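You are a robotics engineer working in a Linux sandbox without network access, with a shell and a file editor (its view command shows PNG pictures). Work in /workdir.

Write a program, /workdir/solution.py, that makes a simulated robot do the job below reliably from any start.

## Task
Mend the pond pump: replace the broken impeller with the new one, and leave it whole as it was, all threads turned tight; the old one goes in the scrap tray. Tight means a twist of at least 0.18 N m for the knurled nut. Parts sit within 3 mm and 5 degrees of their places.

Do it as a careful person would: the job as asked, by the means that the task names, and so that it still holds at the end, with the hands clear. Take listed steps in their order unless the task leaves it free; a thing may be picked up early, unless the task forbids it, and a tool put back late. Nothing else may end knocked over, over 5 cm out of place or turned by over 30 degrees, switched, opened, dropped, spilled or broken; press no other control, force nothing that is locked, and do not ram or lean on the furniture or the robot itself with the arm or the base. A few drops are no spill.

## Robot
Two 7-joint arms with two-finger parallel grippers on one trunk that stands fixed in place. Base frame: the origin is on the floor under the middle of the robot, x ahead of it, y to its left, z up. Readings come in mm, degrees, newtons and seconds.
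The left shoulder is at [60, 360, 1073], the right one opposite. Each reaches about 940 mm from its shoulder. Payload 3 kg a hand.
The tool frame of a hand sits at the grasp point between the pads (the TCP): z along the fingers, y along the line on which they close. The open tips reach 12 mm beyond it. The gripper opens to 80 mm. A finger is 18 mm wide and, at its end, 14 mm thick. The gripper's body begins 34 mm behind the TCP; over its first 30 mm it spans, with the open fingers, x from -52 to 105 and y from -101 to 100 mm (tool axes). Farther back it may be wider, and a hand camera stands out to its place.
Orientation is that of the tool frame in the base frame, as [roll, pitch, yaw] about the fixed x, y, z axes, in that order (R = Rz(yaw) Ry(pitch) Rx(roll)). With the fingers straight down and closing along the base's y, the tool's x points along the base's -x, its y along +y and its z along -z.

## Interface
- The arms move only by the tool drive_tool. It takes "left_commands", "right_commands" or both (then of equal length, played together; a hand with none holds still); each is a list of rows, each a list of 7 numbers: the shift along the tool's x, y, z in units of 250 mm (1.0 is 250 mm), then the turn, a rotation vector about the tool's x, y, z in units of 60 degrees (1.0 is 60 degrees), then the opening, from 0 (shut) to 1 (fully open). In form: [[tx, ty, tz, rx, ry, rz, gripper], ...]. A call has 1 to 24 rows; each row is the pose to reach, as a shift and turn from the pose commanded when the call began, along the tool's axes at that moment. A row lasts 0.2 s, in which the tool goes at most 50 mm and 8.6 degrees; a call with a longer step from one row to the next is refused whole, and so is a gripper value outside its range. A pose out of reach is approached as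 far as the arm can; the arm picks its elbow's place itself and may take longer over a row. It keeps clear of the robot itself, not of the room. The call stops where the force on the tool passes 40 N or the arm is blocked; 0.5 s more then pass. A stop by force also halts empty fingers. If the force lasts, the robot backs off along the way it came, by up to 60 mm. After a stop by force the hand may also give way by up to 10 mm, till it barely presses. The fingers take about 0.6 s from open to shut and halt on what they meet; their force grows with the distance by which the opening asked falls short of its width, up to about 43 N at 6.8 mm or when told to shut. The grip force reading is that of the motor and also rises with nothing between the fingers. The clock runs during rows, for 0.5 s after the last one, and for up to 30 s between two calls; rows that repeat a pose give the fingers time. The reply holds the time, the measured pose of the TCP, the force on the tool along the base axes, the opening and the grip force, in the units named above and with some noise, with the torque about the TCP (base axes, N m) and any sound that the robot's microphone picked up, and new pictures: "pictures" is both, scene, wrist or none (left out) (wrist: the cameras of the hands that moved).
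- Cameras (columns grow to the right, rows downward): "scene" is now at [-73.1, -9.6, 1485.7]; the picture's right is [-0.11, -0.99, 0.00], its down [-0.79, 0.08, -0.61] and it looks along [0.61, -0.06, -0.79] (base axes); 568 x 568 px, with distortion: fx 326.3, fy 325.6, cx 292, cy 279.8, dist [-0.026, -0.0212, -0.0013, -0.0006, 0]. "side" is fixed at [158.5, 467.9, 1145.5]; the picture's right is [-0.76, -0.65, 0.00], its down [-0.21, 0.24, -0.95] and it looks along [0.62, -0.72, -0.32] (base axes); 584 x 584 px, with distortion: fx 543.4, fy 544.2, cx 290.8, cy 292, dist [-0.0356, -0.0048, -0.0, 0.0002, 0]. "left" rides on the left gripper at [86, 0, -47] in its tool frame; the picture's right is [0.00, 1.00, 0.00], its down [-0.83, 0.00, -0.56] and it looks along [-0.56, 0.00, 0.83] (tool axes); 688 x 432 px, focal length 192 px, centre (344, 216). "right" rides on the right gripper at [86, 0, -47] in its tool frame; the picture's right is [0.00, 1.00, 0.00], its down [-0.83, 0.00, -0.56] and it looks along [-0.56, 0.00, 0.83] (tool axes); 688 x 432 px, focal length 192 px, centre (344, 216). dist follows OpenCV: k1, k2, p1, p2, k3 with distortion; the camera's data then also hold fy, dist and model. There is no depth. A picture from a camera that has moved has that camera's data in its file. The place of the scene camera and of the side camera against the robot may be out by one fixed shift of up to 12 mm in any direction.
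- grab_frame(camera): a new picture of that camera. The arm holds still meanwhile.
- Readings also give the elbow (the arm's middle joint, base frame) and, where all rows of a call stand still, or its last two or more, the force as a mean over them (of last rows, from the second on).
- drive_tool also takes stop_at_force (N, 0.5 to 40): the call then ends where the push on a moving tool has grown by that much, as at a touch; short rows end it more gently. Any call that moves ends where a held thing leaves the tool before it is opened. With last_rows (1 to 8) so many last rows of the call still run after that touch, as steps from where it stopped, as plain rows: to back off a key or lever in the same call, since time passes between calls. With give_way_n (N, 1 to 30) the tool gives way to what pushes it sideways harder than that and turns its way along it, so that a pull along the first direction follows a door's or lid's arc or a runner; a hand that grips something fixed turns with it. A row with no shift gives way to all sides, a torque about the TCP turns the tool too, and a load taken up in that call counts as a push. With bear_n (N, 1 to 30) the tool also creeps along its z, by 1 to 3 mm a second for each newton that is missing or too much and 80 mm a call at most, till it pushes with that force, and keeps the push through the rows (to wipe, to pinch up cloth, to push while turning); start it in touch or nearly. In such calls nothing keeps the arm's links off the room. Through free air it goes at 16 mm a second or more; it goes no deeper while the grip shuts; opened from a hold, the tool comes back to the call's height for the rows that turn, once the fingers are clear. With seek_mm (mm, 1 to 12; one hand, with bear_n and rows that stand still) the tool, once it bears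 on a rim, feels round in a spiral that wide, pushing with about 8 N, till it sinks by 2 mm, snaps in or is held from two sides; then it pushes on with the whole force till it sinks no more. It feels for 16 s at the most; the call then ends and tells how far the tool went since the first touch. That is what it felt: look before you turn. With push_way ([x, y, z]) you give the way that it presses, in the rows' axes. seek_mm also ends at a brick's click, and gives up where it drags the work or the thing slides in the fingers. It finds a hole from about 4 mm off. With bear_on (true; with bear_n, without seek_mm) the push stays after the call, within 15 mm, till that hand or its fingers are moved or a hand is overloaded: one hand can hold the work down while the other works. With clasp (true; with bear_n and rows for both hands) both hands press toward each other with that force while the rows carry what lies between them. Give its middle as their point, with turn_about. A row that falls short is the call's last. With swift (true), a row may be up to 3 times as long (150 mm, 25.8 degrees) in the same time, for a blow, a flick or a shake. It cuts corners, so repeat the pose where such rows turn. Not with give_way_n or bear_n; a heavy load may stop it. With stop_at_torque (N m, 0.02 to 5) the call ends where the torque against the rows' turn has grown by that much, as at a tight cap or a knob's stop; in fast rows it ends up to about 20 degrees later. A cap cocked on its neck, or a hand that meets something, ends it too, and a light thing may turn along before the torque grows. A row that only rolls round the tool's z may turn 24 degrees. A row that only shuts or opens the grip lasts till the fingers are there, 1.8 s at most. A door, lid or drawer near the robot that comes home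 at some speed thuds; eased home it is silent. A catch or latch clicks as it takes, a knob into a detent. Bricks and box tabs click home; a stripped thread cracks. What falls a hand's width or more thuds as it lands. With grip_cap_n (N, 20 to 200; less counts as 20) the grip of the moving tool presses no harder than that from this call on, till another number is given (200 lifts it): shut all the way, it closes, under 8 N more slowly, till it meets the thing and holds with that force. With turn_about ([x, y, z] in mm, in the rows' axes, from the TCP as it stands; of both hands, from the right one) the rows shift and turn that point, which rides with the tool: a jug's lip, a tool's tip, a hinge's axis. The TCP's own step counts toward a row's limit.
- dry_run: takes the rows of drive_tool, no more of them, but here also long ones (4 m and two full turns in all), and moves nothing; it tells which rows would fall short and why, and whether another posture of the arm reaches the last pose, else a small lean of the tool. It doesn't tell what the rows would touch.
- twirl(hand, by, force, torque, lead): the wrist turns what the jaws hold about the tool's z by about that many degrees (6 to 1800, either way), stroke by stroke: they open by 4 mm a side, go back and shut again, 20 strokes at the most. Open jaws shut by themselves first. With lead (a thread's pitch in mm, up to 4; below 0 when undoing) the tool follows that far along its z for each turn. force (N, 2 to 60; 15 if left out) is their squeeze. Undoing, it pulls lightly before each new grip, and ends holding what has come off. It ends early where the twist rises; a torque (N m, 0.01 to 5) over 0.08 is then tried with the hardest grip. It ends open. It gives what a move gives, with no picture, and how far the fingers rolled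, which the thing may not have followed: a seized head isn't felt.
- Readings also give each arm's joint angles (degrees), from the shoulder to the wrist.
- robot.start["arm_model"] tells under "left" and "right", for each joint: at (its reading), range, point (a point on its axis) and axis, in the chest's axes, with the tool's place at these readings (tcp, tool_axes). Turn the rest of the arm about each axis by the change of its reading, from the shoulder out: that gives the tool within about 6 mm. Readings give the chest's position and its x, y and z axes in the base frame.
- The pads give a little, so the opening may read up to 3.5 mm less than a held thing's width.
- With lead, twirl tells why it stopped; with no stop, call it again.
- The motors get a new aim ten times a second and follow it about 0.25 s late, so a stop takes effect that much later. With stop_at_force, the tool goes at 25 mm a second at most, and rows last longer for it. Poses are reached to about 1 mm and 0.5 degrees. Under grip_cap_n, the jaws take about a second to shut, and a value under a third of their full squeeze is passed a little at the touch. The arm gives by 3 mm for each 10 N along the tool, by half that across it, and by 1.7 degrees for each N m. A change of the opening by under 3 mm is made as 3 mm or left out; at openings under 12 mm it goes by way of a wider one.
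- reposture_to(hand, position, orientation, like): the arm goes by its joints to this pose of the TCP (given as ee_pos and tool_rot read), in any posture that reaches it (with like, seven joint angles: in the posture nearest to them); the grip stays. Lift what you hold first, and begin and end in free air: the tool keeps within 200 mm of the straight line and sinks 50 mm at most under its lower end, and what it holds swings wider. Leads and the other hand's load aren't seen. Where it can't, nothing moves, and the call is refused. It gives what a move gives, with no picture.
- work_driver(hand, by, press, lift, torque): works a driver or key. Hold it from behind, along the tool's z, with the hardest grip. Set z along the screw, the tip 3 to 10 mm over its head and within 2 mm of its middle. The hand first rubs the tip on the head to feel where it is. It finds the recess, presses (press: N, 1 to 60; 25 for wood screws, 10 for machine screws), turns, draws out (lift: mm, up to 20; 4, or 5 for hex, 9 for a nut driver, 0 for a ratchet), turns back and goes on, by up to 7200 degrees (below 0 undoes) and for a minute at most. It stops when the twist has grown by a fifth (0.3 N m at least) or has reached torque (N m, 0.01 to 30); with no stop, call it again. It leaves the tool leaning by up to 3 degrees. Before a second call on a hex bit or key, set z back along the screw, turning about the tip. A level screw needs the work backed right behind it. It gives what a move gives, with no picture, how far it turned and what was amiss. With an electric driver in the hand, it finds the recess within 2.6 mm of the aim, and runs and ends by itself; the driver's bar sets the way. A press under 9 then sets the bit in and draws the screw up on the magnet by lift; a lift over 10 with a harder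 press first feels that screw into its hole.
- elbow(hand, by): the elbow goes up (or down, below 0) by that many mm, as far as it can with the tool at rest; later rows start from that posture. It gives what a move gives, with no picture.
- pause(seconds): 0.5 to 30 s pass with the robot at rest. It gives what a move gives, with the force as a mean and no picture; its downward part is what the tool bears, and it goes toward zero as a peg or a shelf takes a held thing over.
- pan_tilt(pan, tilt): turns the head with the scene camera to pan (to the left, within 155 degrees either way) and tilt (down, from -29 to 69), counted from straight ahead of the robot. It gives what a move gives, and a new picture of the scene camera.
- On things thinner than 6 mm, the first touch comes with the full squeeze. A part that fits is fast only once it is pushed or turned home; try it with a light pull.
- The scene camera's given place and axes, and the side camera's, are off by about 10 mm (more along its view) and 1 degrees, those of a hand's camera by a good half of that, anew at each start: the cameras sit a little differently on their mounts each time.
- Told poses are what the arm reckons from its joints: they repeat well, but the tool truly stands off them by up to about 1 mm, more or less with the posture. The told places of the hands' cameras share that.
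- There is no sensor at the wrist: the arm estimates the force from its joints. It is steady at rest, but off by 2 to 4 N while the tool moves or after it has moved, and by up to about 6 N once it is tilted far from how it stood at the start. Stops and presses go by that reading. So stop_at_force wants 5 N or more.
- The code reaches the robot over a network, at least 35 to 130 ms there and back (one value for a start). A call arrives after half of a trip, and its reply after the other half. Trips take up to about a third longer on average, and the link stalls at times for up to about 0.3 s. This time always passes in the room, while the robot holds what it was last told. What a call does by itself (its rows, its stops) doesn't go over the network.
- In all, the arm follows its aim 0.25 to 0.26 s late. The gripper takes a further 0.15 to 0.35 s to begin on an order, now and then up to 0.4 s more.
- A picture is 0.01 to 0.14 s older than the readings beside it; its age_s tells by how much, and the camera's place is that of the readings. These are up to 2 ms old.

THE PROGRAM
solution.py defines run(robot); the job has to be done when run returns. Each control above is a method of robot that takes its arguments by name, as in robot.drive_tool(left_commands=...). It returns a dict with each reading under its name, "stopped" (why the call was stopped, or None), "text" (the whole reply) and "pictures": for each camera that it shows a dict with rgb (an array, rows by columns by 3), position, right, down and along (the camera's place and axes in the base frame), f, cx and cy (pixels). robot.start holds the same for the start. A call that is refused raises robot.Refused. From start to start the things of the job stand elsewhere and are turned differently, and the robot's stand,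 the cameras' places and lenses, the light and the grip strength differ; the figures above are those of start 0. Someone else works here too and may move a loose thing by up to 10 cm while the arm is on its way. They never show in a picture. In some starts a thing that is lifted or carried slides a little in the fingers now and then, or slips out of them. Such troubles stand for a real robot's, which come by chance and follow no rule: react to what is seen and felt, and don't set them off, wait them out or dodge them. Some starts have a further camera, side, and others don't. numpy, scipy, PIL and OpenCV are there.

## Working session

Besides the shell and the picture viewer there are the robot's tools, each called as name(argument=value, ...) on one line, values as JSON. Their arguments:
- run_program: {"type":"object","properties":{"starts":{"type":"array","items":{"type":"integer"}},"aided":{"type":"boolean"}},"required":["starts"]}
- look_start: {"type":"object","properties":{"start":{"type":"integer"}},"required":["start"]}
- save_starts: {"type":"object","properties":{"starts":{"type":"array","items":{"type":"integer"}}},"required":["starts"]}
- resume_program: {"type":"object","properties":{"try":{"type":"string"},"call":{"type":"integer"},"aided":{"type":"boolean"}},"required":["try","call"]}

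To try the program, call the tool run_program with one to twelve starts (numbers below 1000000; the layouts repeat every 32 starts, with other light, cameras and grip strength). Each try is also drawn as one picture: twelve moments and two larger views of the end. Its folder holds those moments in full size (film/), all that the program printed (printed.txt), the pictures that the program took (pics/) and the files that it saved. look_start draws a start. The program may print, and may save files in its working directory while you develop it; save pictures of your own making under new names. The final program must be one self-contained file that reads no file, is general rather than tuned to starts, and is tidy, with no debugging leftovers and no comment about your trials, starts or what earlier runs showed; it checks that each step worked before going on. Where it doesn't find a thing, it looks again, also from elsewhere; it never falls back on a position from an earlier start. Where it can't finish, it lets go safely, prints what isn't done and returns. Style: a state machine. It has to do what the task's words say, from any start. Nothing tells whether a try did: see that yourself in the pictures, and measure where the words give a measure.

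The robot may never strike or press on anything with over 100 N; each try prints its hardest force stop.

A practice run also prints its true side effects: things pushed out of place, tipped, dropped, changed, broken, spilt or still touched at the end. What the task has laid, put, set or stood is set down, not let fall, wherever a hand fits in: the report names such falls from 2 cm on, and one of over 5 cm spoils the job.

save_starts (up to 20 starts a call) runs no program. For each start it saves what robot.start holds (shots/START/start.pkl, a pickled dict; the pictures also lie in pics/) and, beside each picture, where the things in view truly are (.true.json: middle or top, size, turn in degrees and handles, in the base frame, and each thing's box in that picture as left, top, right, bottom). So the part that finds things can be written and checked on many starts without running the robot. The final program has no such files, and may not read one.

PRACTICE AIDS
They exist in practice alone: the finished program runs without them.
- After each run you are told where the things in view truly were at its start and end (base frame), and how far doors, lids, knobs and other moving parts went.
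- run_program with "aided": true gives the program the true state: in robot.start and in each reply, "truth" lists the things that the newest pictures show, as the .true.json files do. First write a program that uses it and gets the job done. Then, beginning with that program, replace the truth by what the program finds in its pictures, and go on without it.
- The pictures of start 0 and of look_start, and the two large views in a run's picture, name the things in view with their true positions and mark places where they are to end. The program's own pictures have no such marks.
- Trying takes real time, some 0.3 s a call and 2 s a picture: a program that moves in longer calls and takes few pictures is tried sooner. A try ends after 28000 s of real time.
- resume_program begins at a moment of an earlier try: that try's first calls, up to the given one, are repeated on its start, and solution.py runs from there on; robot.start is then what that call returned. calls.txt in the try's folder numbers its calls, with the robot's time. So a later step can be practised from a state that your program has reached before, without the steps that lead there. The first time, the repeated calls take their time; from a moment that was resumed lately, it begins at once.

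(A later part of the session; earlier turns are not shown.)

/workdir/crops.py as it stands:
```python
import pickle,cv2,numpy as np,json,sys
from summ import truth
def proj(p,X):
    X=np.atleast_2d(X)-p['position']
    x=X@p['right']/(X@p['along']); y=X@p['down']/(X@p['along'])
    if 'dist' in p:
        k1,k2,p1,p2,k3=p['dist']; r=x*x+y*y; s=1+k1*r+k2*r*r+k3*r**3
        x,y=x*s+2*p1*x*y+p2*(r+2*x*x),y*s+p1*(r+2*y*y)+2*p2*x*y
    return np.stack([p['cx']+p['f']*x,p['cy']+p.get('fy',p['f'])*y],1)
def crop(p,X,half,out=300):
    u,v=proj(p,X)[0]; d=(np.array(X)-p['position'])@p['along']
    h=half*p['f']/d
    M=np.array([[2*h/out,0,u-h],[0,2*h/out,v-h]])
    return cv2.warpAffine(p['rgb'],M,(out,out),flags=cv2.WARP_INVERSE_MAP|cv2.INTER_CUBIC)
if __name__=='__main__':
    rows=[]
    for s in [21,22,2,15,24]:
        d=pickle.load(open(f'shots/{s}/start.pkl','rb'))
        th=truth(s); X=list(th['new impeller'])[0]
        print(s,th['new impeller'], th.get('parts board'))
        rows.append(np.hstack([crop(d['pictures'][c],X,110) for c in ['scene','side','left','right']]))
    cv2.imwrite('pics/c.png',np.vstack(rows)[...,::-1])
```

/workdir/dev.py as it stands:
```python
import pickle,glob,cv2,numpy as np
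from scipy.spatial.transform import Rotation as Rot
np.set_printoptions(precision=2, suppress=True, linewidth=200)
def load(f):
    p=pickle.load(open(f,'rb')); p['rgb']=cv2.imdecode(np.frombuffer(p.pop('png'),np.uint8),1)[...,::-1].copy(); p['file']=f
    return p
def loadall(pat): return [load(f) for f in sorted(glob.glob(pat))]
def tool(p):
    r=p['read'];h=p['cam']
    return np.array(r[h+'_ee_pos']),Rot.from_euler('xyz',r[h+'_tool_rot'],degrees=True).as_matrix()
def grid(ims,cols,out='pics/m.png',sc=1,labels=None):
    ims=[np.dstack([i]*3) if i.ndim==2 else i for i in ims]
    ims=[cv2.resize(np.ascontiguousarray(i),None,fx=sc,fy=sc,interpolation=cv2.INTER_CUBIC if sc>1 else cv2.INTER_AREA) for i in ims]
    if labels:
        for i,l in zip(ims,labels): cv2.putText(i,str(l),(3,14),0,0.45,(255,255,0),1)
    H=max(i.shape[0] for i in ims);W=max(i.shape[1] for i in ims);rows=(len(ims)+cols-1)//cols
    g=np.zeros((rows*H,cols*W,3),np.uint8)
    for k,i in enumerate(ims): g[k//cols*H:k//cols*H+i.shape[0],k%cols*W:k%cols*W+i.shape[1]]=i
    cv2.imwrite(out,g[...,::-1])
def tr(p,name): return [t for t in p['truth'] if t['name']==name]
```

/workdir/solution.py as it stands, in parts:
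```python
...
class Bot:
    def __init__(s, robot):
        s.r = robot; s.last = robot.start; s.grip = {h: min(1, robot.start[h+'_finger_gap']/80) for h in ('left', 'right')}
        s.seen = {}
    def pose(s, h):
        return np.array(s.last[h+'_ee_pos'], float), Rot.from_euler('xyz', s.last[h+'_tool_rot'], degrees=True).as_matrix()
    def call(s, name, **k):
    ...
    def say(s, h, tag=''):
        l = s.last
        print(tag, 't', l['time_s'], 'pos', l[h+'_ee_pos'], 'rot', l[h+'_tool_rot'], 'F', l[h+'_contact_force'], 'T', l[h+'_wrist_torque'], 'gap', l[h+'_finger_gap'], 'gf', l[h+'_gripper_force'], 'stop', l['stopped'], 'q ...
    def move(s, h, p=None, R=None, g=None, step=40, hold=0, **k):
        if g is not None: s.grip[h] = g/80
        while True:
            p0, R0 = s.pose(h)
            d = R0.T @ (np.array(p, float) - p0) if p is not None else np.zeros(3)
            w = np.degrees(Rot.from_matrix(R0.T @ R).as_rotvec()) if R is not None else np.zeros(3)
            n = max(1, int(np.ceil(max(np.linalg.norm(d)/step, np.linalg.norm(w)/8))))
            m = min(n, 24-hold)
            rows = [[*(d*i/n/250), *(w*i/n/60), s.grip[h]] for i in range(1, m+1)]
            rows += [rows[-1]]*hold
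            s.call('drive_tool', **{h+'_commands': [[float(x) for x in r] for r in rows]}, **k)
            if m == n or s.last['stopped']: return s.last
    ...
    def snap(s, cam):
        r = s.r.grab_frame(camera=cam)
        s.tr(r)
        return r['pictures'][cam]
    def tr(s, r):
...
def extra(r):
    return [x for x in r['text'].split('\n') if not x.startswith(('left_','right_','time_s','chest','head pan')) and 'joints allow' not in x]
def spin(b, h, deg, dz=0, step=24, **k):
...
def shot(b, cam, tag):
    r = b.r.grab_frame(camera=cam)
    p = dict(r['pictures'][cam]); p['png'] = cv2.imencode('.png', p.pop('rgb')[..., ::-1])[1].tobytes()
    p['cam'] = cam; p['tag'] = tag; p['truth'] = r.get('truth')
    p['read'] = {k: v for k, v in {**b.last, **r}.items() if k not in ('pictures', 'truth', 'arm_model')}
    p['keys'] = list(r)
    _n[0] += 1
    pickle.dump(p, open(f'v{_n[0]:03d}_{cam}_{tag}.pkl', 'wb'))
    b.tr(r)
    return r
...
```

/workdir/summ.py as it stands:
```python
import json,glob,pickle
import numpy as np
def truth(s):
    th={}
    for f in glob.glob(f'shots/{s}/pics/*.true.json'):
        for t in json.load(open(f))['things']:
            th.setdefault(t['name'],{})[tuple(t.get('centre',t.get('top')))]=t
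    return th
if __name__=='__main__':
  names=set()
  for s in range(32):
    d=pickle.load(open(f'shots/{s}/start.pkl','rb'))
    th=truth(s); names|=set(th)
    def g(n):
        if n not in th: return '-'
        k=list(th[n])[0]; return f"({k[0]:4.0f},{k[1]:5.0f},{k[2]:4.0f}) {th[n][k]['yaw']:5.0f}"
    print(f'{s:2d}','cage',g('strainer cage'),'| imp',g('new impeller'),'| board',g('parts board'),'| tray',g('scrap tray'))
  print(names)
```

View /workdir/pics/m.png

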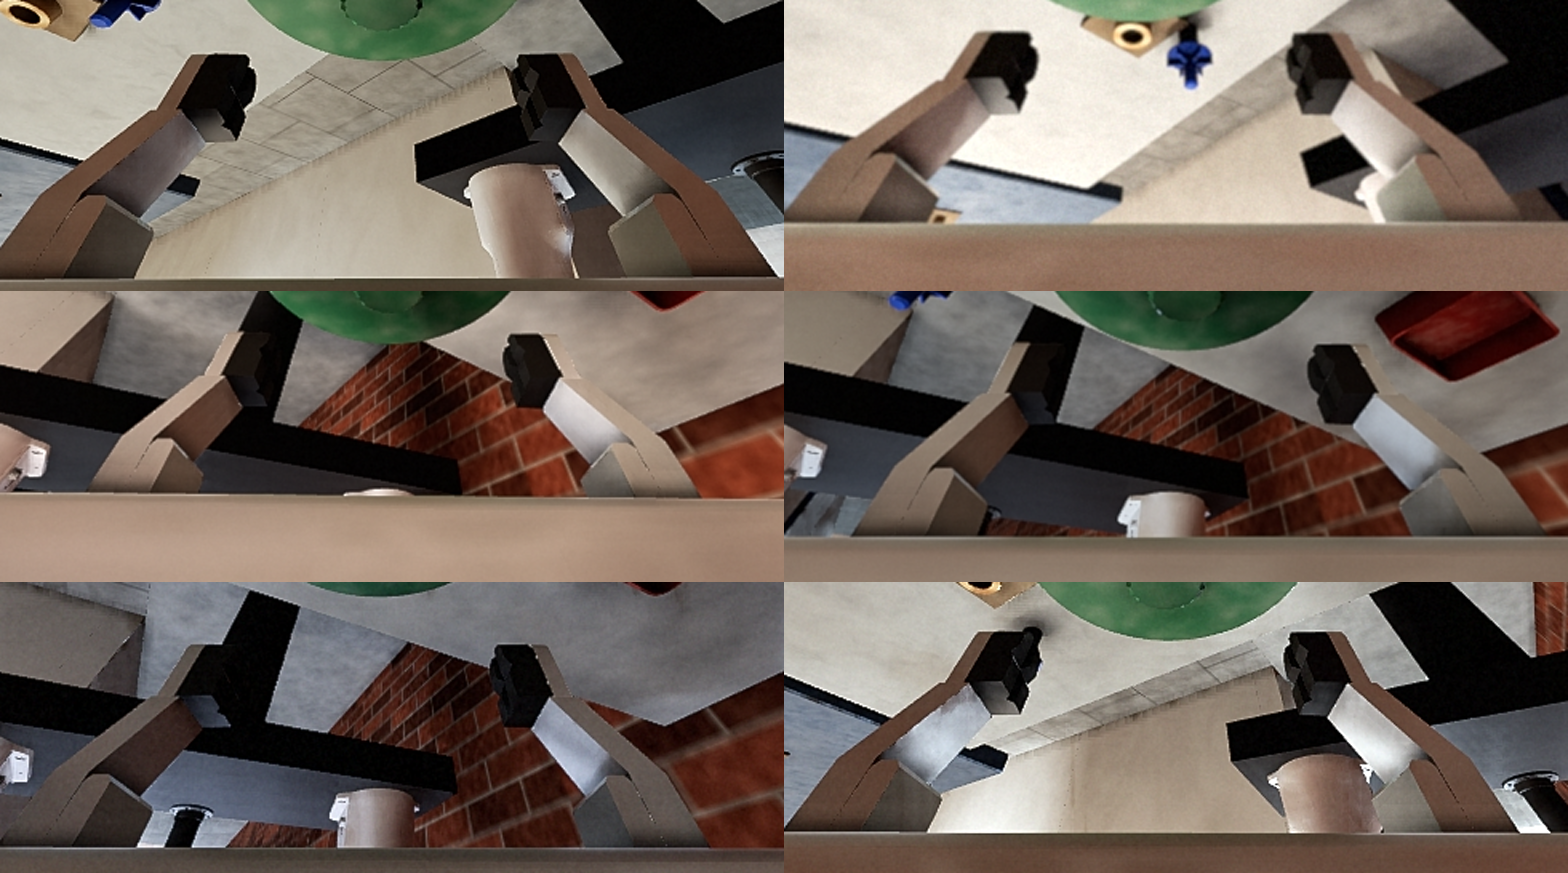

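```bash
cd /workdir; cat > cal1.py <<'E'
from dev import *
from scipy.optimize import least_squares
from scipy.ndimage import map_coordinates, gaussian_filter1d
class View:
    def __init__(s,p,mount=None):
        s.p=p; s.rgb=p['rgb'].astype(np.float32); s.pos0=np.array(p['position'],float)
        s.C0=Rot.from_matrix(np.stack([p['right'],p['down'],p['along']],1)).as_matrix(); s.f=p['f']; s.c=np.array([p['cx'],p['cy']])+OFF
        s.set(np.zeros(6) if mount is None else mount)
    def set(s,m): s.pos=s.pos0+s.C0@m[:3]; s.C=s.C0@Rot.from_rotvec(np.radians(m[3:6])).as_matrix()
    def proj(s,X):
        Y=(X-s.pos)@s.C; return Y[...,:2]/Y[...,2:]*s.f+s.c
    def ray(s,uv): return np.concatenate([(uv-s.c)/s.f,np.ones(uv.shape[:-1]+(1,))],-1)@s.C.T
    def hit(s,uv,z):
        d=s.ray(uv); return s.pos+d*((z-s.pos[2])/d[...,2])[...,None]
    def top(s,c,z,half,res):
        g=np.arange(-half,half+res/2,res); X=np.stack([c[0]-g[:,None]+0*g[None],c[1]-g[None]+0*g[:,None],np.full((len(g),len(g)),z)],-1)
        uv=s.proj(X).astype(np.float32); return cv2.remap(s.p['rgb'],uv[...,0],uv[...,1],cv2.INTER_CUBIC)
OFF=-0.5
def rim(v,c,r,w):
    a=np.radians(np.arange(0,360,2.)); n=np.stack([np.cos(a),np.sin(a),0*a],1); P=c+r*n
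    ok=((v.pos-P)*n).sum(1)<-2
    uv=v.proj(P); t=np.roll(uv,-1,0)-np.roll(uv,1,0); N=np.stack([t[:,1],-t[:,0]],1); N/=np.linalg.norm(N,axis=1)[:,None]
    N*=np.sign(((v.proj(P+n)-uv)*N).sum(1))[:,None]
    g=v.rgb[...,1]-(v.rgb[...,0]+v.rgb[...,2])/2
    s=np.arange(-w-3,w+3.01,0.25); S=uv[:,None]+N[:,None]*s[None,:,None]
    pr=map_coordinates(g,[S[...,1],S[...,0]],order=1,mode='nearest'); d=-gaussian_filter1d(pr,4,axis=1,order=1)
    k=d[:,12:-12].argmax(1)+12; i=np.arange(len(a)); y0,y1,y2=d[i,k-1],d[i,k],d[i,k+1]
    off=s[k]+0.25*np.clip((y0-y2)/(2*(y0-2*y1+y2)-1e-9),-1,1)
    ok&=(y1>0.8)&(uv[:,1]>3)&(uv[:,1]<330)
    return (uv+N*off[:,None])[ok]
def res_circle(v,uv,c,r):
    X=v.hit(uv,c[2]); d=X-c; q=np.linalg.norm(d,axis=1); n=d/q[:,None]
    P=c+r*n; a=v.proj(P); t=v.proj(P+np.cross(n,[0,0,1]))-a; N=np.stack([t[:,1],-t[:,0]],1); N/=np.linalg.norm(N,axis=1)[:,None]
    N*=np.sign(((v.proj(P+n)-a)*N).sum(1))[:,None]
    return ((uv-a)*N).sum(1)
def calib(P,c0,verbose=True,fixr=None):
    V=[View(p) for p in P]; x=np.r_[np.zeros(6),c0,69.,0]
    for w in (25,12,5,3):
        for v in V: v.set(x[:6])
        E=[rim(v,x[6:9],x[9],w) for v in V]
        def f(x):
            for v in V: v.set(x[:6])
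            return np.r_[np.concatenate([res_circle(v,e,x[6:9],x[9])-x[10] for v,e in zip(V,E)]),x[:3]/5*.3,x[3:6]/.6*.3,x[10]*2]
        x=least_squares(f,x,loss='soft_l1' if w>5 else 'cauchy',f_scale=0.5).x
    r=f(x)
    if verbose: print('mount',x[:6],'c',x[6:9],'err',x[6:8]-c0[:2],'r %.2f b %.2f'%(x[9],x[10]),'mad %.2f'%np.median(abs(r)))
    return x
if __name__=='__main__':
    out={}
    for s in [1,2,3,6,22,25]:
        P=loadall(f'data/006_start{s}/*cal*'); c0=np.r_[tr(P[0],'strainer cage')[0]['centre'][:2],855]
        print(s); out[s]=calib(P,c0); calib([P[i] for i in (0,1,2,5,6)],c0)
    pickle.dump(out,open('data/cal006.pkl','wb'))
E
time python3 cal1.py
```

```text
1
mount [ 1.37  0.43  4.38 -0.59  0.26 -0.42] c [646.21 140.28 853.11] err [-0.79  0.28] r 67.98 b 0.06 mad 0.23
mount [ 1.12  0.88  4.72 -0.57  0.25 -0.38] c [646.37 139.98 853.54] err [-0.63 -0.02] r 67.77 b 0.09 mad 0.33
2
mount [ 2.66 12.07 -3.16  0.45  0.35 -0.24] c [813.66 141.   858.14] err [-0.34  0.  ] r 67.99 b -0.56 mad 0.32
mount [ 2.98  9.56 -2.93  0.01  0.34 -0.27] c [814.03 141.26 856.35] err [0.03 0.26] r 68.67 b -0.73 mad 0.30
3
mount [ -2.74  -0.38 -11.98  -0.12  -0.01  -0.37] c [755.13 -50.54 853.37] err [-0.87  1.46] r 68.88 b -0.31 mad 0.23
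mount [ -2.52  -0.25 -11.58  -0.3   -0.06  -0.47] c [755.2  -50.5  854.23] err [-0.8  1.5] r 68.10 b 0.07 mad 0.19
6
mount [-7.27 -1.86 -2.7  -0.32  0.41 -0.39] c [741.12 -36.55 852.13] err [-0.88 -0.55] r 67.79 b 0.57 mad 0.21
mount [-7.16 -1.71 -2.7  -0.15  0.39 -0.11] c [740.92 -36.31 852.1 ] err [-1.08 -0.31] r 67.98 b 0.12 mad 0.17
22
mount [ 3.62 -2.32 -2.9   0.92  0.54 -0.69] c [800.33 -50.11 852.29] err [ 0.33 -0.11] r 68.75 b -0.10 mad 0.33
mount [ 5.5  -4.38 -3.66  0.77  0.18 -0.79] c [800.62 -49.49 850.43] err [0.62 0.51] r 70.42 b -0.81 mad 0.24
25
mount [ 5.16  0.55 -1.37 -0.25 -0.5  -0.03] c [722.17 342.2  853.24] err [-0.83  1.2 ] r 68.37 b -0.06 mad 0.30
mount [ 5.47 -0.63 -1.81 -0.45 -0.52  0.19] c [722.29 342.71 852.05] err [-0.71  1.71] r 68.97 b -0.21 mad 0.35
real	0m3.825s
user	0m5.990s
sys	0m0.128s
```

```bash
cd /workdir; cat > t1.py <<'E'
from dev import *
from crops import proj
ims=[]
for s in [1,3,25]:
    for p in loadall(f'data/006_start{s}/*survey*'):
        xs=np.arange(1300,300,-2.5); ys=np.arange(900,-700,-2.5)
        X=np.stack([xs[:,None]+0*ys,ys+0*xs[:,None],np.full((len(xs),len(ys)),740.)],-1)
        uv=proj(p,X.reshape(-1,3)).reshape(len(xs),len(ys),2).astype(np.float32)
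        im=cv2.remap(p['rgb'],uv[...,0],uv[...,1],cv2.INTER_LINEAR)
        for x in range(400,1300,100): im[int((1300-x)/2.5),::8]=255
        for y in range(-600,900,100): im[::8,int((900-y)/2.5)]=255 if y else (0,255,255)
        ims.append(im)
grid(ims,3)
E
python3 t1.py
```

```text
(no output)
```

View /workdir/pics/m.png

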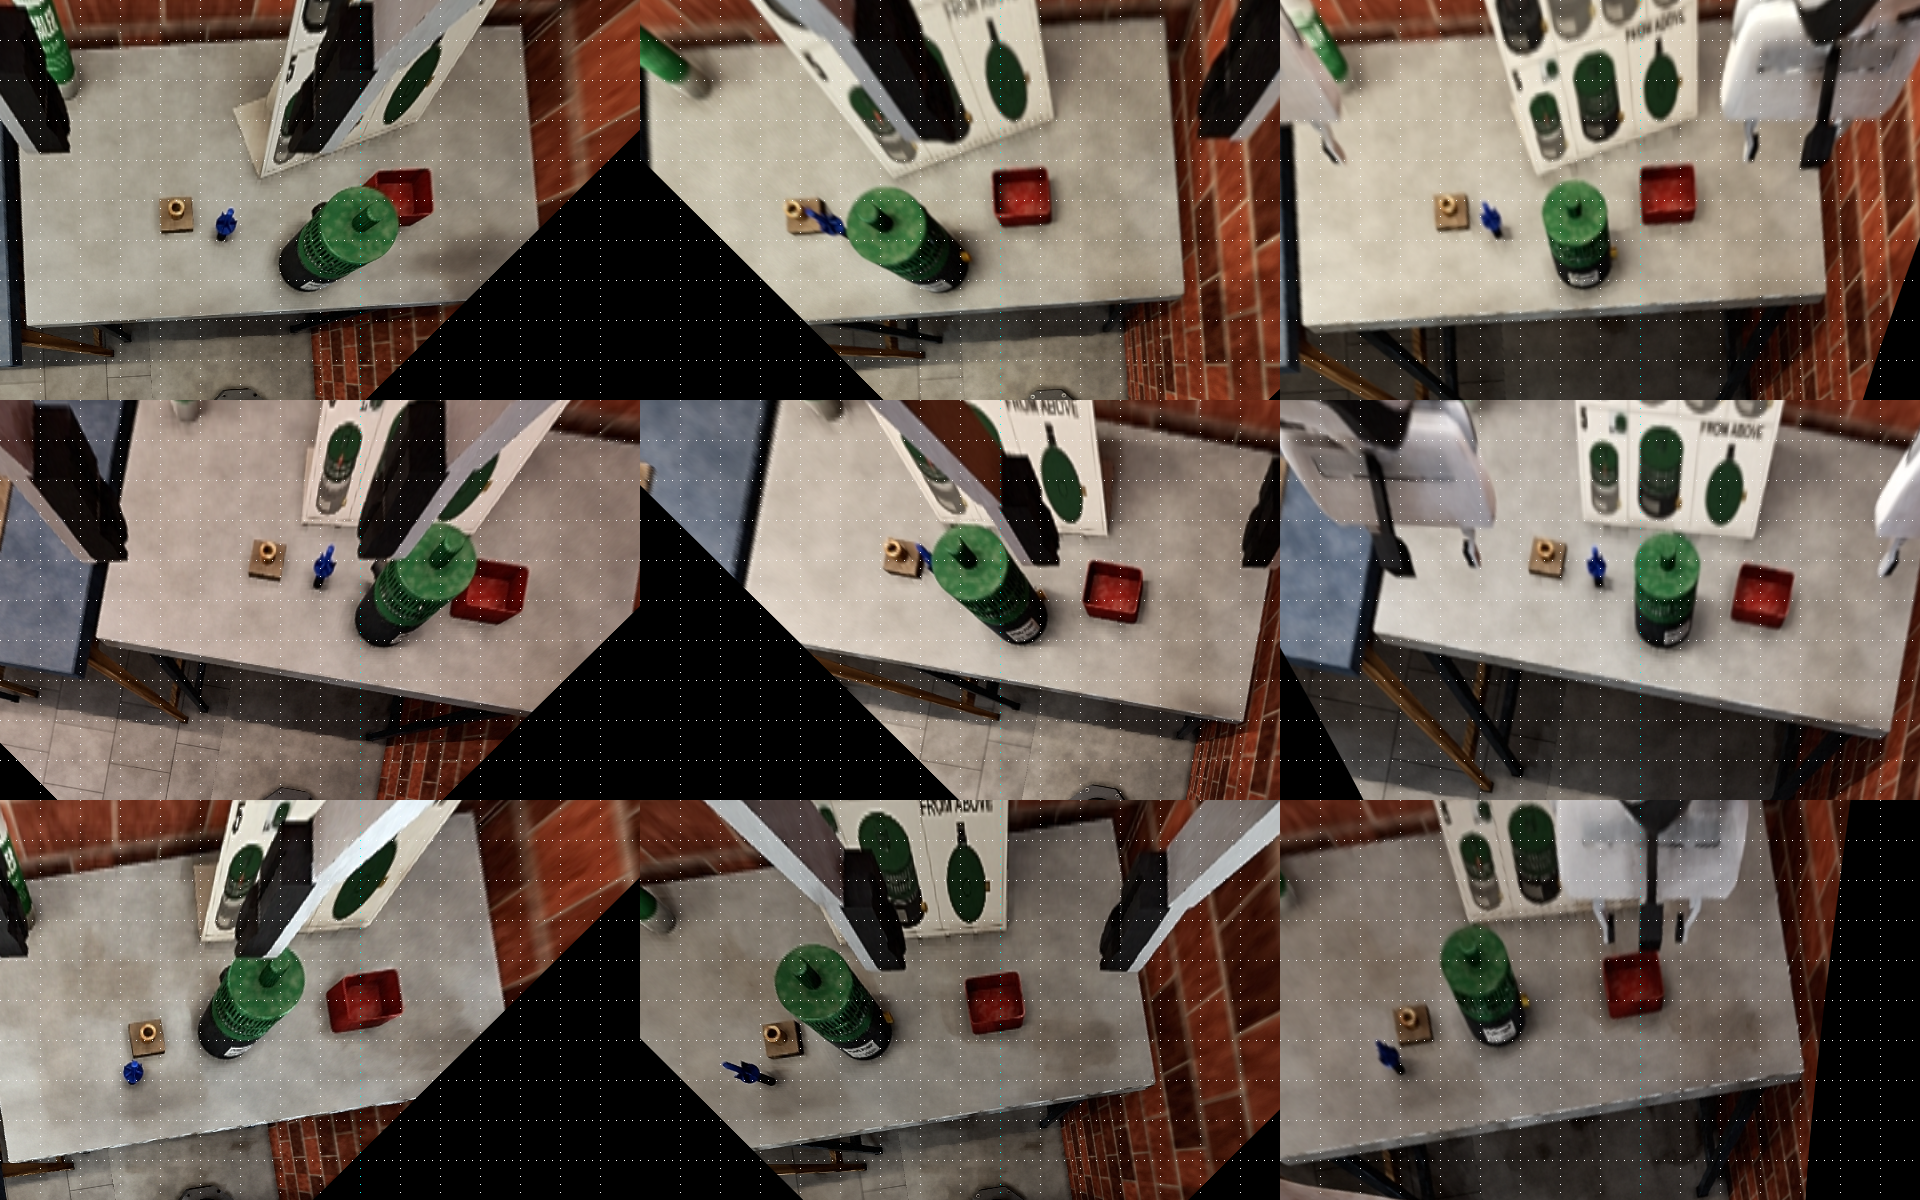

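```bash
cd /workdir; cat > lib1.py <<'E'
import numpy as np, cv2, pickle, time
from scipy.spatial.transform import Rotation as Rot
np.set_printoptions(precision=1, suppress=True, linewidth=200)
LOG = open('log.txt', 'w')
def log(*a): print(*a, file=LOG, flush=True)
SH = {'left': np.array([60., 360]), 'right': np.array([60., -360])}
def extra(r):
    return [x[:150] for x in r['text'].split('\n') if not x.startswith(('left_','right_','time_s','chest','head pan','pictures')) and 'joints allow' not in x]
def axes(q):
    return Rot.from_rotvec(np.radians([-q[5], q[4], 0]) * -1) * Rot.from_euler('xz', [180, 180 + q[3]], degrees=True)
class Arm:
    n = 0; seen = {}; truth = {}
    def __init__(s, robot, h):
        s.r, s.h, s.last = robot, h, robot.start
        s.g = robot.start[h+'_finger_gap'] if robot.start[h+'_gripper_force'] < 3 else 0
        p = s.get('ee_pos'); az = np.degrees(np.arctan2(*(p[:2]-SH[h])[::-1]))
        s.aim = np.r_[p, az + s.get('joint angles')[6]*(1 if h == 'left' else -1), 0, 0]; s.aim = s.pose()
    def get(s, k): return np.array(s.last[s.h+'_'+k], float)
    def pose(s):
        R = Rot.from_euler('xyz', s.get('tool_rot'), degrees=True); z = R.apply([0, 0, 1])
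        lean = z[:2]/max(np.linalg.norm(z[:2]), 1e-9)*np.degrees(np.arccos(np.clip(-z[2], -1, 1)))
        q = np.r_[s.get('ee_pos'), s.aim[3], lean]
        q[3] -= np.degrees((axes(q).inv()*R).as_rotvec()[2])
        return q
    def call(s, name, **k):
        s.last = getattr(s.r, name)(**k)
        if s.last['stopped']: s.aim = s.pose()
        return s.last
    def play(s, poses, tag=None, **k):
        while poses:
            R0 = axes(s.aim); rows = []; prev = np.zeros(3)
            for q, g in poses[:24]:
                w = np.degrees((R0.inv()*axes(q)).as_rotvec())
                if np.allclose(q[4:], s.aim[4:]): w = np.array([0, 0, s.aim[3]-q[3]])
                elif abs(q[3]-s.aim[3]) > 150: break
                rows.append([float(x) for x in (*R0.inv().apply(q[:3]-s.aim[:3])/250, *w/60, min(g, 80)/80)])
            s.aim = poses[len(rows)-1][0].copy(); poses = poses[len(rows):]
            kk = dict(k)
            if tag and not poses: kk['pictures'] = 'wrist'
            s.call('drive_tool', **{s.h+'_commands': rows}, **kk)
            if s.last['stopped']: break
        if tag: s.shot(tag, r=s.last if s.h in s.last.get('pictures', {}) else None)
        return s.last
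    def line(s, a, b, step):
        d = b-a; lean = np.linalg.norm(d[4:])
        turn = abs(d[3])/24 if lean < 1e-6 else (np.hypot(lean, d[3]))/8
        n = max(1, int(np.ceil(max(np.linalg.norm(d[:3])/step, turn))))
        return [(a+d*i/n, s.g) for i in range(1, n+1)]
    def go(s, xy=None, z=None, yaw=None, lean=None, g=None, step=40, hold=0, tag=None, **k):
        b = s.aim.copy()
        if xy is not None: b[:2] = xy[:2]
        if z is not None: b[2] = z
        if yaw is not None: b[3] = yaw
        if lean is not None: b[4:] = lean
        if g is not None: s.g = g
        P = s.line(s.aim, b, step)
        return s.play(P+[P[-1]]*(hold or (2 if tag else 0)), tag=tag, **k)
    def fine(s, tol=0.3):
        want = s.aim.copy()
        for i in range(3):
            e = s.pose()-want; log('   fine', e)
            if np.linalg.norm(e[:3]) < tol and np.abs(e[3:]).max() < 0.3: break
            s.aim = s.pose(); s.play([(want, s.g)]*2)
    def jaw(s, g, **k):
        s.g = g; return s.play([(s.aim.copy(), g)], **k)
    def say(s, tag):
        log(tag, 't', s.last['time_s'], 'aim', s.aim[:4], 'err', s.pose()-s.aim, 'F', s.get('contact_force'), 'Tz', s.get('wrist_torque')[2], 'gap', s.get('finger_gap'), 'gf', s.get('gripper_force'), 'q7', s.get('joint angles')[6], *extra(s.last))
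    def shot(s, tag, cam=None, r=None):
        cam = cam or s.h
        r = r or s.r.grab_frame(camera=cam)
        p = dict(r['pictures'][cam]); p['png'] = cv2.imencode('.png', p.pop('rgb')[..., ::-1])[1].tobytes()
        p['cam'] = cam; p['tag'] = tag; p['truth'] = r.get('truth')
        p['read'] = {k: v for k, v in {**s.last, **r}.items() if k not in ('pictures', 'truth', 'arm_model')}
        Arm.n += 1
        pickle.dump(p, open(f'v{Arm.n:03d}_{cam}_{tag}.pkl', 'wb'))
        t = r.get('truth') or []
        new = [f"{x['name']} {[int(v) for v in x['centre']]} y{x['yaw']:.0f} t{x.get('tilt')}" for x in t if 'centre' in x and Arm.seen.get(str(x['centre'])+x['name']) != (x['yaw'], x.get('tilt'))]
        log('   pic', Arm.n, tag, '; '.join(new))
        for x in t:
            if 'centre' in x: Arm.seen[str(x['centre'])+x['name']] = (x['yaw'], x.get('tilt'))
        for nme in {x['name'] for x in t}: Arm.truth[nme] = [x for x in t if x['name'] == nme]
    def az(s, xy): return np.degrees(np.arctan2(*(np.array(xy[:2])-SH[s.h])[::-1]))
    def span(s, xy):
        m = s.az(xy) + (45 if s.h == 'right' else -45); return m-144, m+144
    def stroke(s, y0, y1, dz, **k):
        if abs(s.aim[3]-y0) > 1:
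            s.g = 33; a = s.aim.copy(); b = a.copy(); b[3] = y0
            s.play([(a, 33)]+s.line(a, b, 40))
        s.g = 0; a = s.aim.copy(); b = a.copy(); b[3] = y1; b[2] += dz
        return s.play([(a, 0)]+s.line(a, b, 40), **k)
def undo(a, xy):
    lo, hi = a.span(xy)
    a.go(xy, 865, lo, (0, 0), g=34); a.go(z=850, hold=1); a.fine(); a.go(z=834, step=5); a.say('at nut')
    for i in range(9):
        a.stroke(lo, hi, 0.8, grip_cap_n=25); a.say('undo')
        if i >= 5:
            z = a.pose()[2]; a.go(z=a.aim[2]+2.5, hold=1); a.say('pull')
            if a.pose()[2] > z+1.5: break
            a.go(z=a.aim[2]-2.5)
    a.go(z=870, step=10, tag='heldnut')
E
cat > e5.py <<'E'

def run(robot):
    a = Arm(robot, 'right'); a.say('start')
    spots = [(545,-10),(540,-55),(535,-100)]
    for i,n in enumerate([None,(727,-86),(653,-38)]):
        if n: undo(a, n)
        a.go(spots[i], 870, 0); a.say('over'); a.go(lean=(0,0)); a.go(z=775, tag='heldnut'); a.say('low')
        a.go(z=762, step=8); a.go(z=754, step=2, stop_at_force=7); a.say('set'); a.jaw(40); a.shot('nutset')
        a.go(z=800, tag='nut'); a.go(z=870, tag='nut')
        if i==0:
            a.go((600,-10),830,g=80,lean=(20,0),tag='nutside'); a.go(z=880); a.go(lean=(0,0))
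    c=(676,-83.5)
    a.go(c,870,24,g=50,tag='cover'); a.fine(); a.go(z=834,step=10); a.jaw(0,grip_cap_n=200); a.say('tube'); a.shot('gripcover')
    a.go(z=838,step=2); a.say('lift'); a.go(z=850,step=4,tag='heldcover'); a.say('lift'); a.go(z=890,tag='heldcover'); a.say('lift'); a.shot('heldcover','side')
    a.go((605,75),890,0); a.go(z=780,tag='heldcover'); a.go(z=760,step=2,stop_at_force=7); a.say('set'); a.jaw(60); a.go(z=810,tag='coverpark'); a.go(z=880,g=80,tag='coverpark')
    a.go(c,900,24,tag='well'); a.shot('well','side'); a.go(z=860,tag='well'); a.go(z=845,tag='well'); a.go(yaw=114,tag='well'); a.go(yaw=24)
    a.go((720,-60),870,tag='well')
E
cat lib1.py e5.py > solution.py
cat > keep.sh <<'E'
#!/bin/bash
# move the newest run's pickles to data/
n=$(ls runs | tail -1 | cut -d_ -f1)
for d in runs/${n}_*; do b=$(basename $d); mkdir -p data/$b; mv $d/*.pkl data/$b/ 2>/dev/null; cp $d/log.txt data/$b/ 2>/dev/null; rm -rf $d/pics; done; echo $n; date
E
chmod +x keep.sh; tail -3 runs/005_start0/calls.txt
```

```text
123 147.4 s drive_tool
124 147.5 s grab_frame
125 147.6 s grab_frame
```

resume_program(try="005_start0", call=123, aided=true)

```text
start 0: the program crashed; ended at 148 s after 1 calls; force stops 0; side effects: pond nut is still touched; picture: runs/007_start0/film.png
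truly, at the start (base frame, mm): pump housing middle [685.0, -97.0, 783.0], turned -123.0 degrees; new impeller middle [670.0, 197.0, 774.0], turned -33.0 degrees; pump cover middle [676.0, -84.0, 826.0], turned -123.0 degrees; knurled nut middle [648.0, -126.0, 824.0], turned -123.0 degrees; knurled nut middle [653.0, -38.0, 824.0], turned -123.0 degrees; strainer cage middle [676.0, -83.0, 840.0], turned -123.0 degrees; scrap tray top [746.0, -339.0, 744.0], turned -97.0 degrees; parts board middle [810.0, 187.0, 753.0], turned -97.0 degrees
truly, at the end (base frame, mm): pump housing middle [684.0, -97.0, 783.0], turned -123.0 degrees; new impeller middle [670.0, 197.0, 774.0], turned -33.0 degrees; pump cover middle [676.0, -83.0, 826.0], turned -123.0 degrees; knurled nut middle [648.0, -126.0, 856.0], turned 14.0 degrees; knurled nut middle [727.0, -86.0, 824.0], turned -123.0 degrees; knurled nut middle [653.0, -38.0, 824.0], turned -123.0 degrees; strainer cage middle [602.0, -290.0, 777.0], turned -123.0 degrees; broken impeller middle [676.0, -83.0, 796.0], turned -123.0 degrees; scrap tray top [746.0, -339.0, 744.0], turned -97.0 degrees; scrap tray middle [746.0, -339.0, 755.0], turned -97.0 degrees; leaflet middle [1005.0, -8.0, 873.0], turned -78.0 degrees; parts board middle [810.0, 187.0, 753.0], turned -97.0 degrees
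Traceback (most recent call last):
  File "solution.py", line 107, in run
    a.go(spots[i], 870, 0); a.say('over'); a.go(lean=(0,0)); a.go(z=775, tag='heldnut'); a.say('low')
    ~~~~^^^^^^^^^^^^^^^^^^
  File "solution.py", line 57, in go
    return s.play(P+[P[-1]]*(hold or (2 if tag else 0)), tag=tag, **k)
           ~~~~~~^^^^^^^^^^^^^^^^^^^^^^^^^^^^^^^^^^^^^^^^^^^^^^^^^^^^^
  File "solution.py", line 40, in play
    s.call('drive_tool', **{s.h+'_commands': rows}, **kk)
    ~~~~~~^^^^^^^^^^^^^^^^^^^^^^^^^^^^^^^^^^^^^^^^^^^^^^^
  File "solution.py", line 26, in call
    s.last = getattr(s.r, name)(**k)
             ~~~~~~~~~~~~~~~~~~^^^^^
Refused: row 1 steps farther than a row can; nothing moved
```

```bash
cd /workdir; ./keep.sh; cut -c1-200 data/007*/log.txt | grep -v "^undo"; grep ^undo data/007*/log.txt | head -4
```

```text
007
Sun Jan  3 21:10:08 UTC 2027
start t 147.4 aim [ 648.5 -125.8  864.5  227.6] err [0. 0. 0. 0. 0. 0.] F [-1.7 -0.9  0.5] Tz 0.15 gap 25.4 gf 25.1 q7 -170.5
```

```bash
cd /workdir; python3 - <<'E'
s=open('lib1.py').read()
s=s.replace("""        turn = abs(d[3])/24 if lean < 1e-6 else (np.hypot(lean, d[3]))/8
""","""        pure = lean < 1e-6 and np.linalg.norm(d[:3]) < 1.01
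        if not pure and abs(d[3]) > 60:
            m = a.copy(); m[3] = b[3]; return s.line(a, m, step)+s.line(m, b, step)
        turn = abs(d[3])/24 if pure else (np.hypot(lean, d[3]))/8
""")
open('lib1.py','w').write(s)
E
cat lib1.py e5.py > solution.py
```

```text
(no output)
```

resume_program(try="005_start0", call=123, aided=true)

```text
start 0: the program ran to its end; ended at 355 s after 108 calls; force stops 0; side effects: none; picture: runs/008_start0/film.png
truly, at the start (base frame, mm): pump housing middle [685.0, -97.0, 783.0], turned -123.0 degrees; new impeller middle [670.0, 197.0, 774.0], turned -33.0 degrees; pump cover middle [676.0, -84.0, 826.0], turned -123.0 degrees; knurled nut middle [648.0, -126.0, 824.0], turned -123.0 degrees; knurled nut middle [653.0, -38.0, 824.0], turned -123.0 degrees; strainer cage middle [676.0, -83.0, 840.0], turned -123.0 degrees; scrap tray top [746.0, -339.0, 744.0], turned -97.0 degrees; parts board middle [810.0, 187.0, 753.0], turned -97.0 degrees
truly, at the end (base frame, mm): pump housing middle [684.0, -97.0, 783.0], turned -123.0 degrees; new impeller middle [670.0, 197.0, 774.0], turned -33.0 degrees; pump cover middle [604.0, 76.0, 756.0], turned -147.0 degrees; knurled nut middle [544.0, -6.0, 748.0], turned 146.0 degrees; knurled nut middle [540.0, -50.0, 748.0], turned 157.0 degrees; knurled nut middle [535.0, -100.0, 748.0], turned 155.0 degrees; strainer cage middle [602.0, -290.0, 777.0], turned -123.0 degrees; broken impeller middle [676.0, -83.0, 796.0], turned -123.0 degrees; scrap tray top [746.0, -339.0, 744.0], turned -97.0 degrees; leaflet middle [1005.0, -8.0, 873.0], turned -78.0 degrees; parts board middle [810.0, 187.0, 753.0], turned -97.0 degrees; scrap tray middle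 [746.0, -339.0, 755.0], turned -97.0 degrees
```

```bash
cd /workdir; ./keep.sh; cut -c1-200 data/008*/log.txt | grep -v "^undo"; grep ^undo data/008*/log.txt | head -4
```

```text
008
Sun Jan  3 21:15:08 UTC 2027
start t 147.4 aim [ 648.5 -125.8  864.5  227.6] err [0. 0. 0. 0. 0. 0.] F [-1.7 -0.9  0.5] Tz 0.15 gap 25.4 gf 25.1 q7 -170.5
over t 150.8 aim [545. -10. 870.   0.] err [-0.6 -1.   0.1  0.5 -0.1 -0.3] F [0.2 0.8 1.3] Tz 0.03 gap 25.4 gf 25.2 q7 56.2
   pic 1 heldnut pump housing [684, -97, 783] y-123 t0; new impeller [670, 197, 774] y-33 t0; pump cover [676, -83, 826] y-123 t0; knurled nut [544, -10, 766] y147 t0; knurled nut [727, -86, 824] y-12
low t 153.1 aim [545. -10. 775.   0.] err [-1.1 -0.9  0.   0.1  0.  -0.1] F [-0.9 -0.9  1.6] Tz 0.09 gap 25.4 gf 25.3 q7 61.9
set t 155.8 aim [544.4 -10.7 757.3   0.1] err [0. 0. 0. 0. 0. 0.] F [-0.7  0.4  2. ] Tz 0.15 gap 25.1 gf 25.2 q7 62.5 stopped in row 4 (right hand): the force on the tool changed by as much as was ask
   pic 2 nutset knurled nut [545, -11, 748] y147 t0
   pic 3 nut 
   pic 4 nut 
   pic 5 nutside leaflet [1005, -8, 873] y-78 t0
   fine [ 0.3  0.4 -0.4 -0.   0.1  0.1]
   fine [ 0.2  0.3 -0.5 -0.   0.1  0.1]
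   fine [ 0.2 -0.5  0.3 -0.  -0.5 -0.3]
at nut t 170.9 aim [727.  -86.  834.  -76.7] err [ 0.1  0.7 -0.2 -0.   0.1  0.1] F [-1.5  1.1  1.7] Tz 0.15 gap 34.0 gf 0.1 q7 104.5
pull t 212.8 aim [727.  -86.  841.3 211.3] err [ 0.5  0.  -2.4  0.5  0.1 -0. ] F [ 3.1  0.1 -4.6] Tz -0.09 gap 25.1 gf 25.7 q7 -163.8
pull t 221.8 aim [727.  -86.  842.1 211.3] err [-0.7 -0.6 -2.9  0.4  0.2  0.1] F [ 0.3 -1.  -6. ] Tz -0.12 gap 24.8 gf 22.3 q7 -163.4
pull t 231.3 aim [727.  -86.  842.9 211.3] err [-0.1  0.5  0.2  0.2 -0.  -0.1] F [-1.4 -0.7 -1.3] Tz 0.1 gap 25.1 gf 25.0 q7 -163.7
   pic 6 heldnut knurled nut [726, -86, 861] y6 t0
over t 236.3 aim [540. -55. 870.   0.] err [-0.8 -1.3 -1.1  0.8  0.3  0.1] F [1.1 0.  1.7] Tz 0.11 gap 25.1 gf 25.1 q7 47.5
   pic 7 heldnut knurled nut [540, -55, 765] y155 t0
low t 238.6 aim [540. -55. 775.   0.] err [ 0.1 -0.8 -0.4  0.3  0.3  0.2] F [-0.3 -1.5  0.2] Tz -0.07 gap 25.1 gf 25.1 q7 53.9
set t 241.1 aim [539.9 -55.5 757.6   0.3] err [ 0.  0.  0. -0.  0.  0.] F [-0.3  0.3  2.7] Tz 0.05 gap 25.1 gf 26.1 q7 54.7 stopped in row 4 (right hand): the force on the tool changed by as much as w
   pic 8 nutset knurled nut [544, -6, 748] y146 t0; knurled nut [540, -55, 748] y155 t0
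   pic 9 nut 
   pic 10 nut 
   fine [ 0.4  0.3 -0.6 -0.1 -0.1 -0.1]
   fine [-0.4 -0.6  0.  -0.1 -0.1 -0.1]
   fine [ 0.6  0.3  0.1 -0.1 -0.1 -0.1]
at nut t 252.2 aim [653.  -38.  834.  -70.5] err [ 0.  -0.2  0.1 -0.1 -0.   0.4] F [0.5 0.7 1. ] Tz 0.15 gap 34.3 gf 0.1 q7 108.0
pull t 293.4 aim [653.  -38.  841.3 217.5] err [-0.9  0.2 -2.5  0.2  0.1  0.1] F [-1.1  2.  -4.5] Tz 0.11 gap 25.1 gf 25.4 q7 -157.7
pull t 302.2 aim [653.  -38.  842.1 217.5] err [-0.3  0.5 -2.7  0.1  0.   0.1] F [ 2.2  2.5 -6.1] Tz 0.04 gap 24.8 gf 23.0 q7 -157.9
pull t 311.4 aim [653.  -38.  842.9 217.5] err [-0.5 -0.1 -0.2  0.2  0.3  0.2] F [ 0.8 -0.4  0.8] Tz -0.05 gap 25.1 gf 25.1 q7 -157.5
   pic 11 heldnut knurled nut [652, -37, 861] y12 t0
over t 316.5 aim [ 535. -100.  870.    0.] err [-0.7 -1.   0.   0.8  0.3  0.2] F [-1.   1.5 -0.1] Tz 0.03 gap 25.1 gf 25.5 q7 44.9
   pic 12 heldnut knurled nut [534, -99, 765] y155 t0
low t 318.8 aim [ 535. -100.  775.    0.] err [-0.2  0.5 -0.5  0.3  0.3  0.2] F [ 0.8  2.5 -0.7] Tz 0.21 gap 25.1 gf 25.2 q7 54.4
set t 321.0 aim [ 535.4 -100.5  758.3    0.3] err [ 0.  0.  0. -0.  0.  0.] F [-0.7  1.2  0.5] Tz 0.06 gap 25.1 gf 24.7 q7 55.4 stopped in row 3 (right hand): the force on the tool changed by as much 
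   pic 13 nutset knurled nut [540, -50, 748] y157 t0; knurled nut [535, -100, 748] y155 t0
   pic 14 nut 
   pic 15 nut 
   pic 16 cover broken impeller [676, -83, 796] y-123 t0
   fine [-0.5 -0.4 -0.5 -0.2 -0.2  0.2]
   fine [ 0.8  0.7 -0.6 -0.2 -0.1  0.2]
   fine [-0.6 -0.4  1.1  0.3  0.3 -0.4]
tube t 332.2 aim [676.  -83.5 834.   24. ] err [-0.3  0.3 -0.6 -0.1 -0.2  0.1] F [-0.1 -0.4  2.3] Tz -0.05 gap 29.0 gf 42.8 q7 19.7
   pic 17 gripcover 
lift t 333.4 aim [676.  -83.5 838.   24. ] err [-0.3  0.2 -0.7 -0.1 -0.2  0.1] F [ 1.1 -0.4  0. ] Tz -0.06 gap 29.0 gf 43.0 q7 19.6
   pic 18 heldcover pump cover [676, -83, 842] y-123 t0
lift t 335.0 aim [676.  -83.5 850.   24. ] err [-0.1  0.2 -0.5 -0.1 -0.2  0.1] F [ 1.3 -1.2 -1. ] Tz -0.18 gap 29.0 gf 43.0 q7 19.2
   pic 19 heldcover pump cover [676, -83, 882] y-123 t0
lift t 336.2 aim [676.  -83.5 890.   24. ] err [ 0.   0.2 -0.6 -0.1 -0.2  0.1] F [ 0.  -0.6 -0.1] Tz -0.11 gap 29.0 gf 42.7 q7 18.5
   pic 20 heldcover 
   pic 21 heldcover pump cover [605, 76, 772] y-146 t0
set t 342.2 aim [605.7  75.3 763.6  -0.2] err [0. 0. 0. 0. 0. 0.] F [1.1 0.5 1.4] Tz 0.21 gap 29.0 gf 42.5 q7 57.6 stopped in row 10 (right hand): the force on the tool changed by as much as was asked
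   pic 22 coverpark pump cover [604, 76, 756] y-147 t0
   pic 23 coverpark 
   pic 24 well 
   pic 25 well 
   pic 26 well 
   pic 27 well 
   pic 28 well 
   pic 29 well 
undo t 174.9 aim [727.  -86.  834.8 211.3] err [ 0.5 -0.1 -0.3  0.7  0.4 -0. ] F [ 3.2  0.5 -0.4] Tz 0.17 gap 24.8 gf 25.6 q7 -164.0
undo t 182.3 aim [727.  -86.  835.6 211.3] err [ 0.3 -0.3 -0.5  0.4  0.5  0.1] F [ 2.8  1.3 -2. ] Tz -0.02 gap 25.4 gf 25.2 q7 -163.9
undo t 189.7 aim [727.  -86.  836.4 211.3] err [ 0.5  0.  -0.6  0.6  0.4  0.1] F [3.3 1.3 1.2] Tz 0.0 gap 24.8 gf 23.2 q7 -163.9
undo t 196.8 aim [727.  -86.  837.2 211.3] err [-0.2 -0.4  0.1  0.3  0.3 -0.2] F [-1.6 -0.7  0.1] Tz 0.2 gap 25.1 gf 25.1 q7 -163.5
```

```bash
cd /workdir; python3 -c "
from dev import *
P={int(p['file'].split('/v')[1][:3]):p for p in loadall('data/008*/*.pkl')}
ims=[P[1]['rgb'][200:360,220:460],P[3]['rgb'][160:320,220:460],P[5]['rgb'][0:160,220:460],P[15]['rgb'][100:260,220:460]]
ims=[cv2.resize(i,None,fx=2,fy=2,interpolation=cv2.INTER_CUBIC) for i in ims]
ims+=[cv2.resize(P[i]['rgb'][90:330,160:520],(480,320),interpolation=cv2.INTER_CUBIC) for i in (16,17,18,19,22,23,24,25)]
ims+=[cv2.resize(P[i]['rgb'][150:310,220:460],None,fx=2,fy=2,interpolation=cv2.INTER_CUBIC) for i in (26,27,28)]+[cv2.resize(P[29]['rgb'][70:230,180:420],None,fx=2,fy=2,interpolation=cv2.INTER_CUBIC)]
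ims[11]=cv2.resize(P[25]['rgb'][320:480,160:400],None,fx=2,fy=2,interpolation=cv2.INTER_CUBIC)
grid(ims,4)
"
```

```text
(no output)
```

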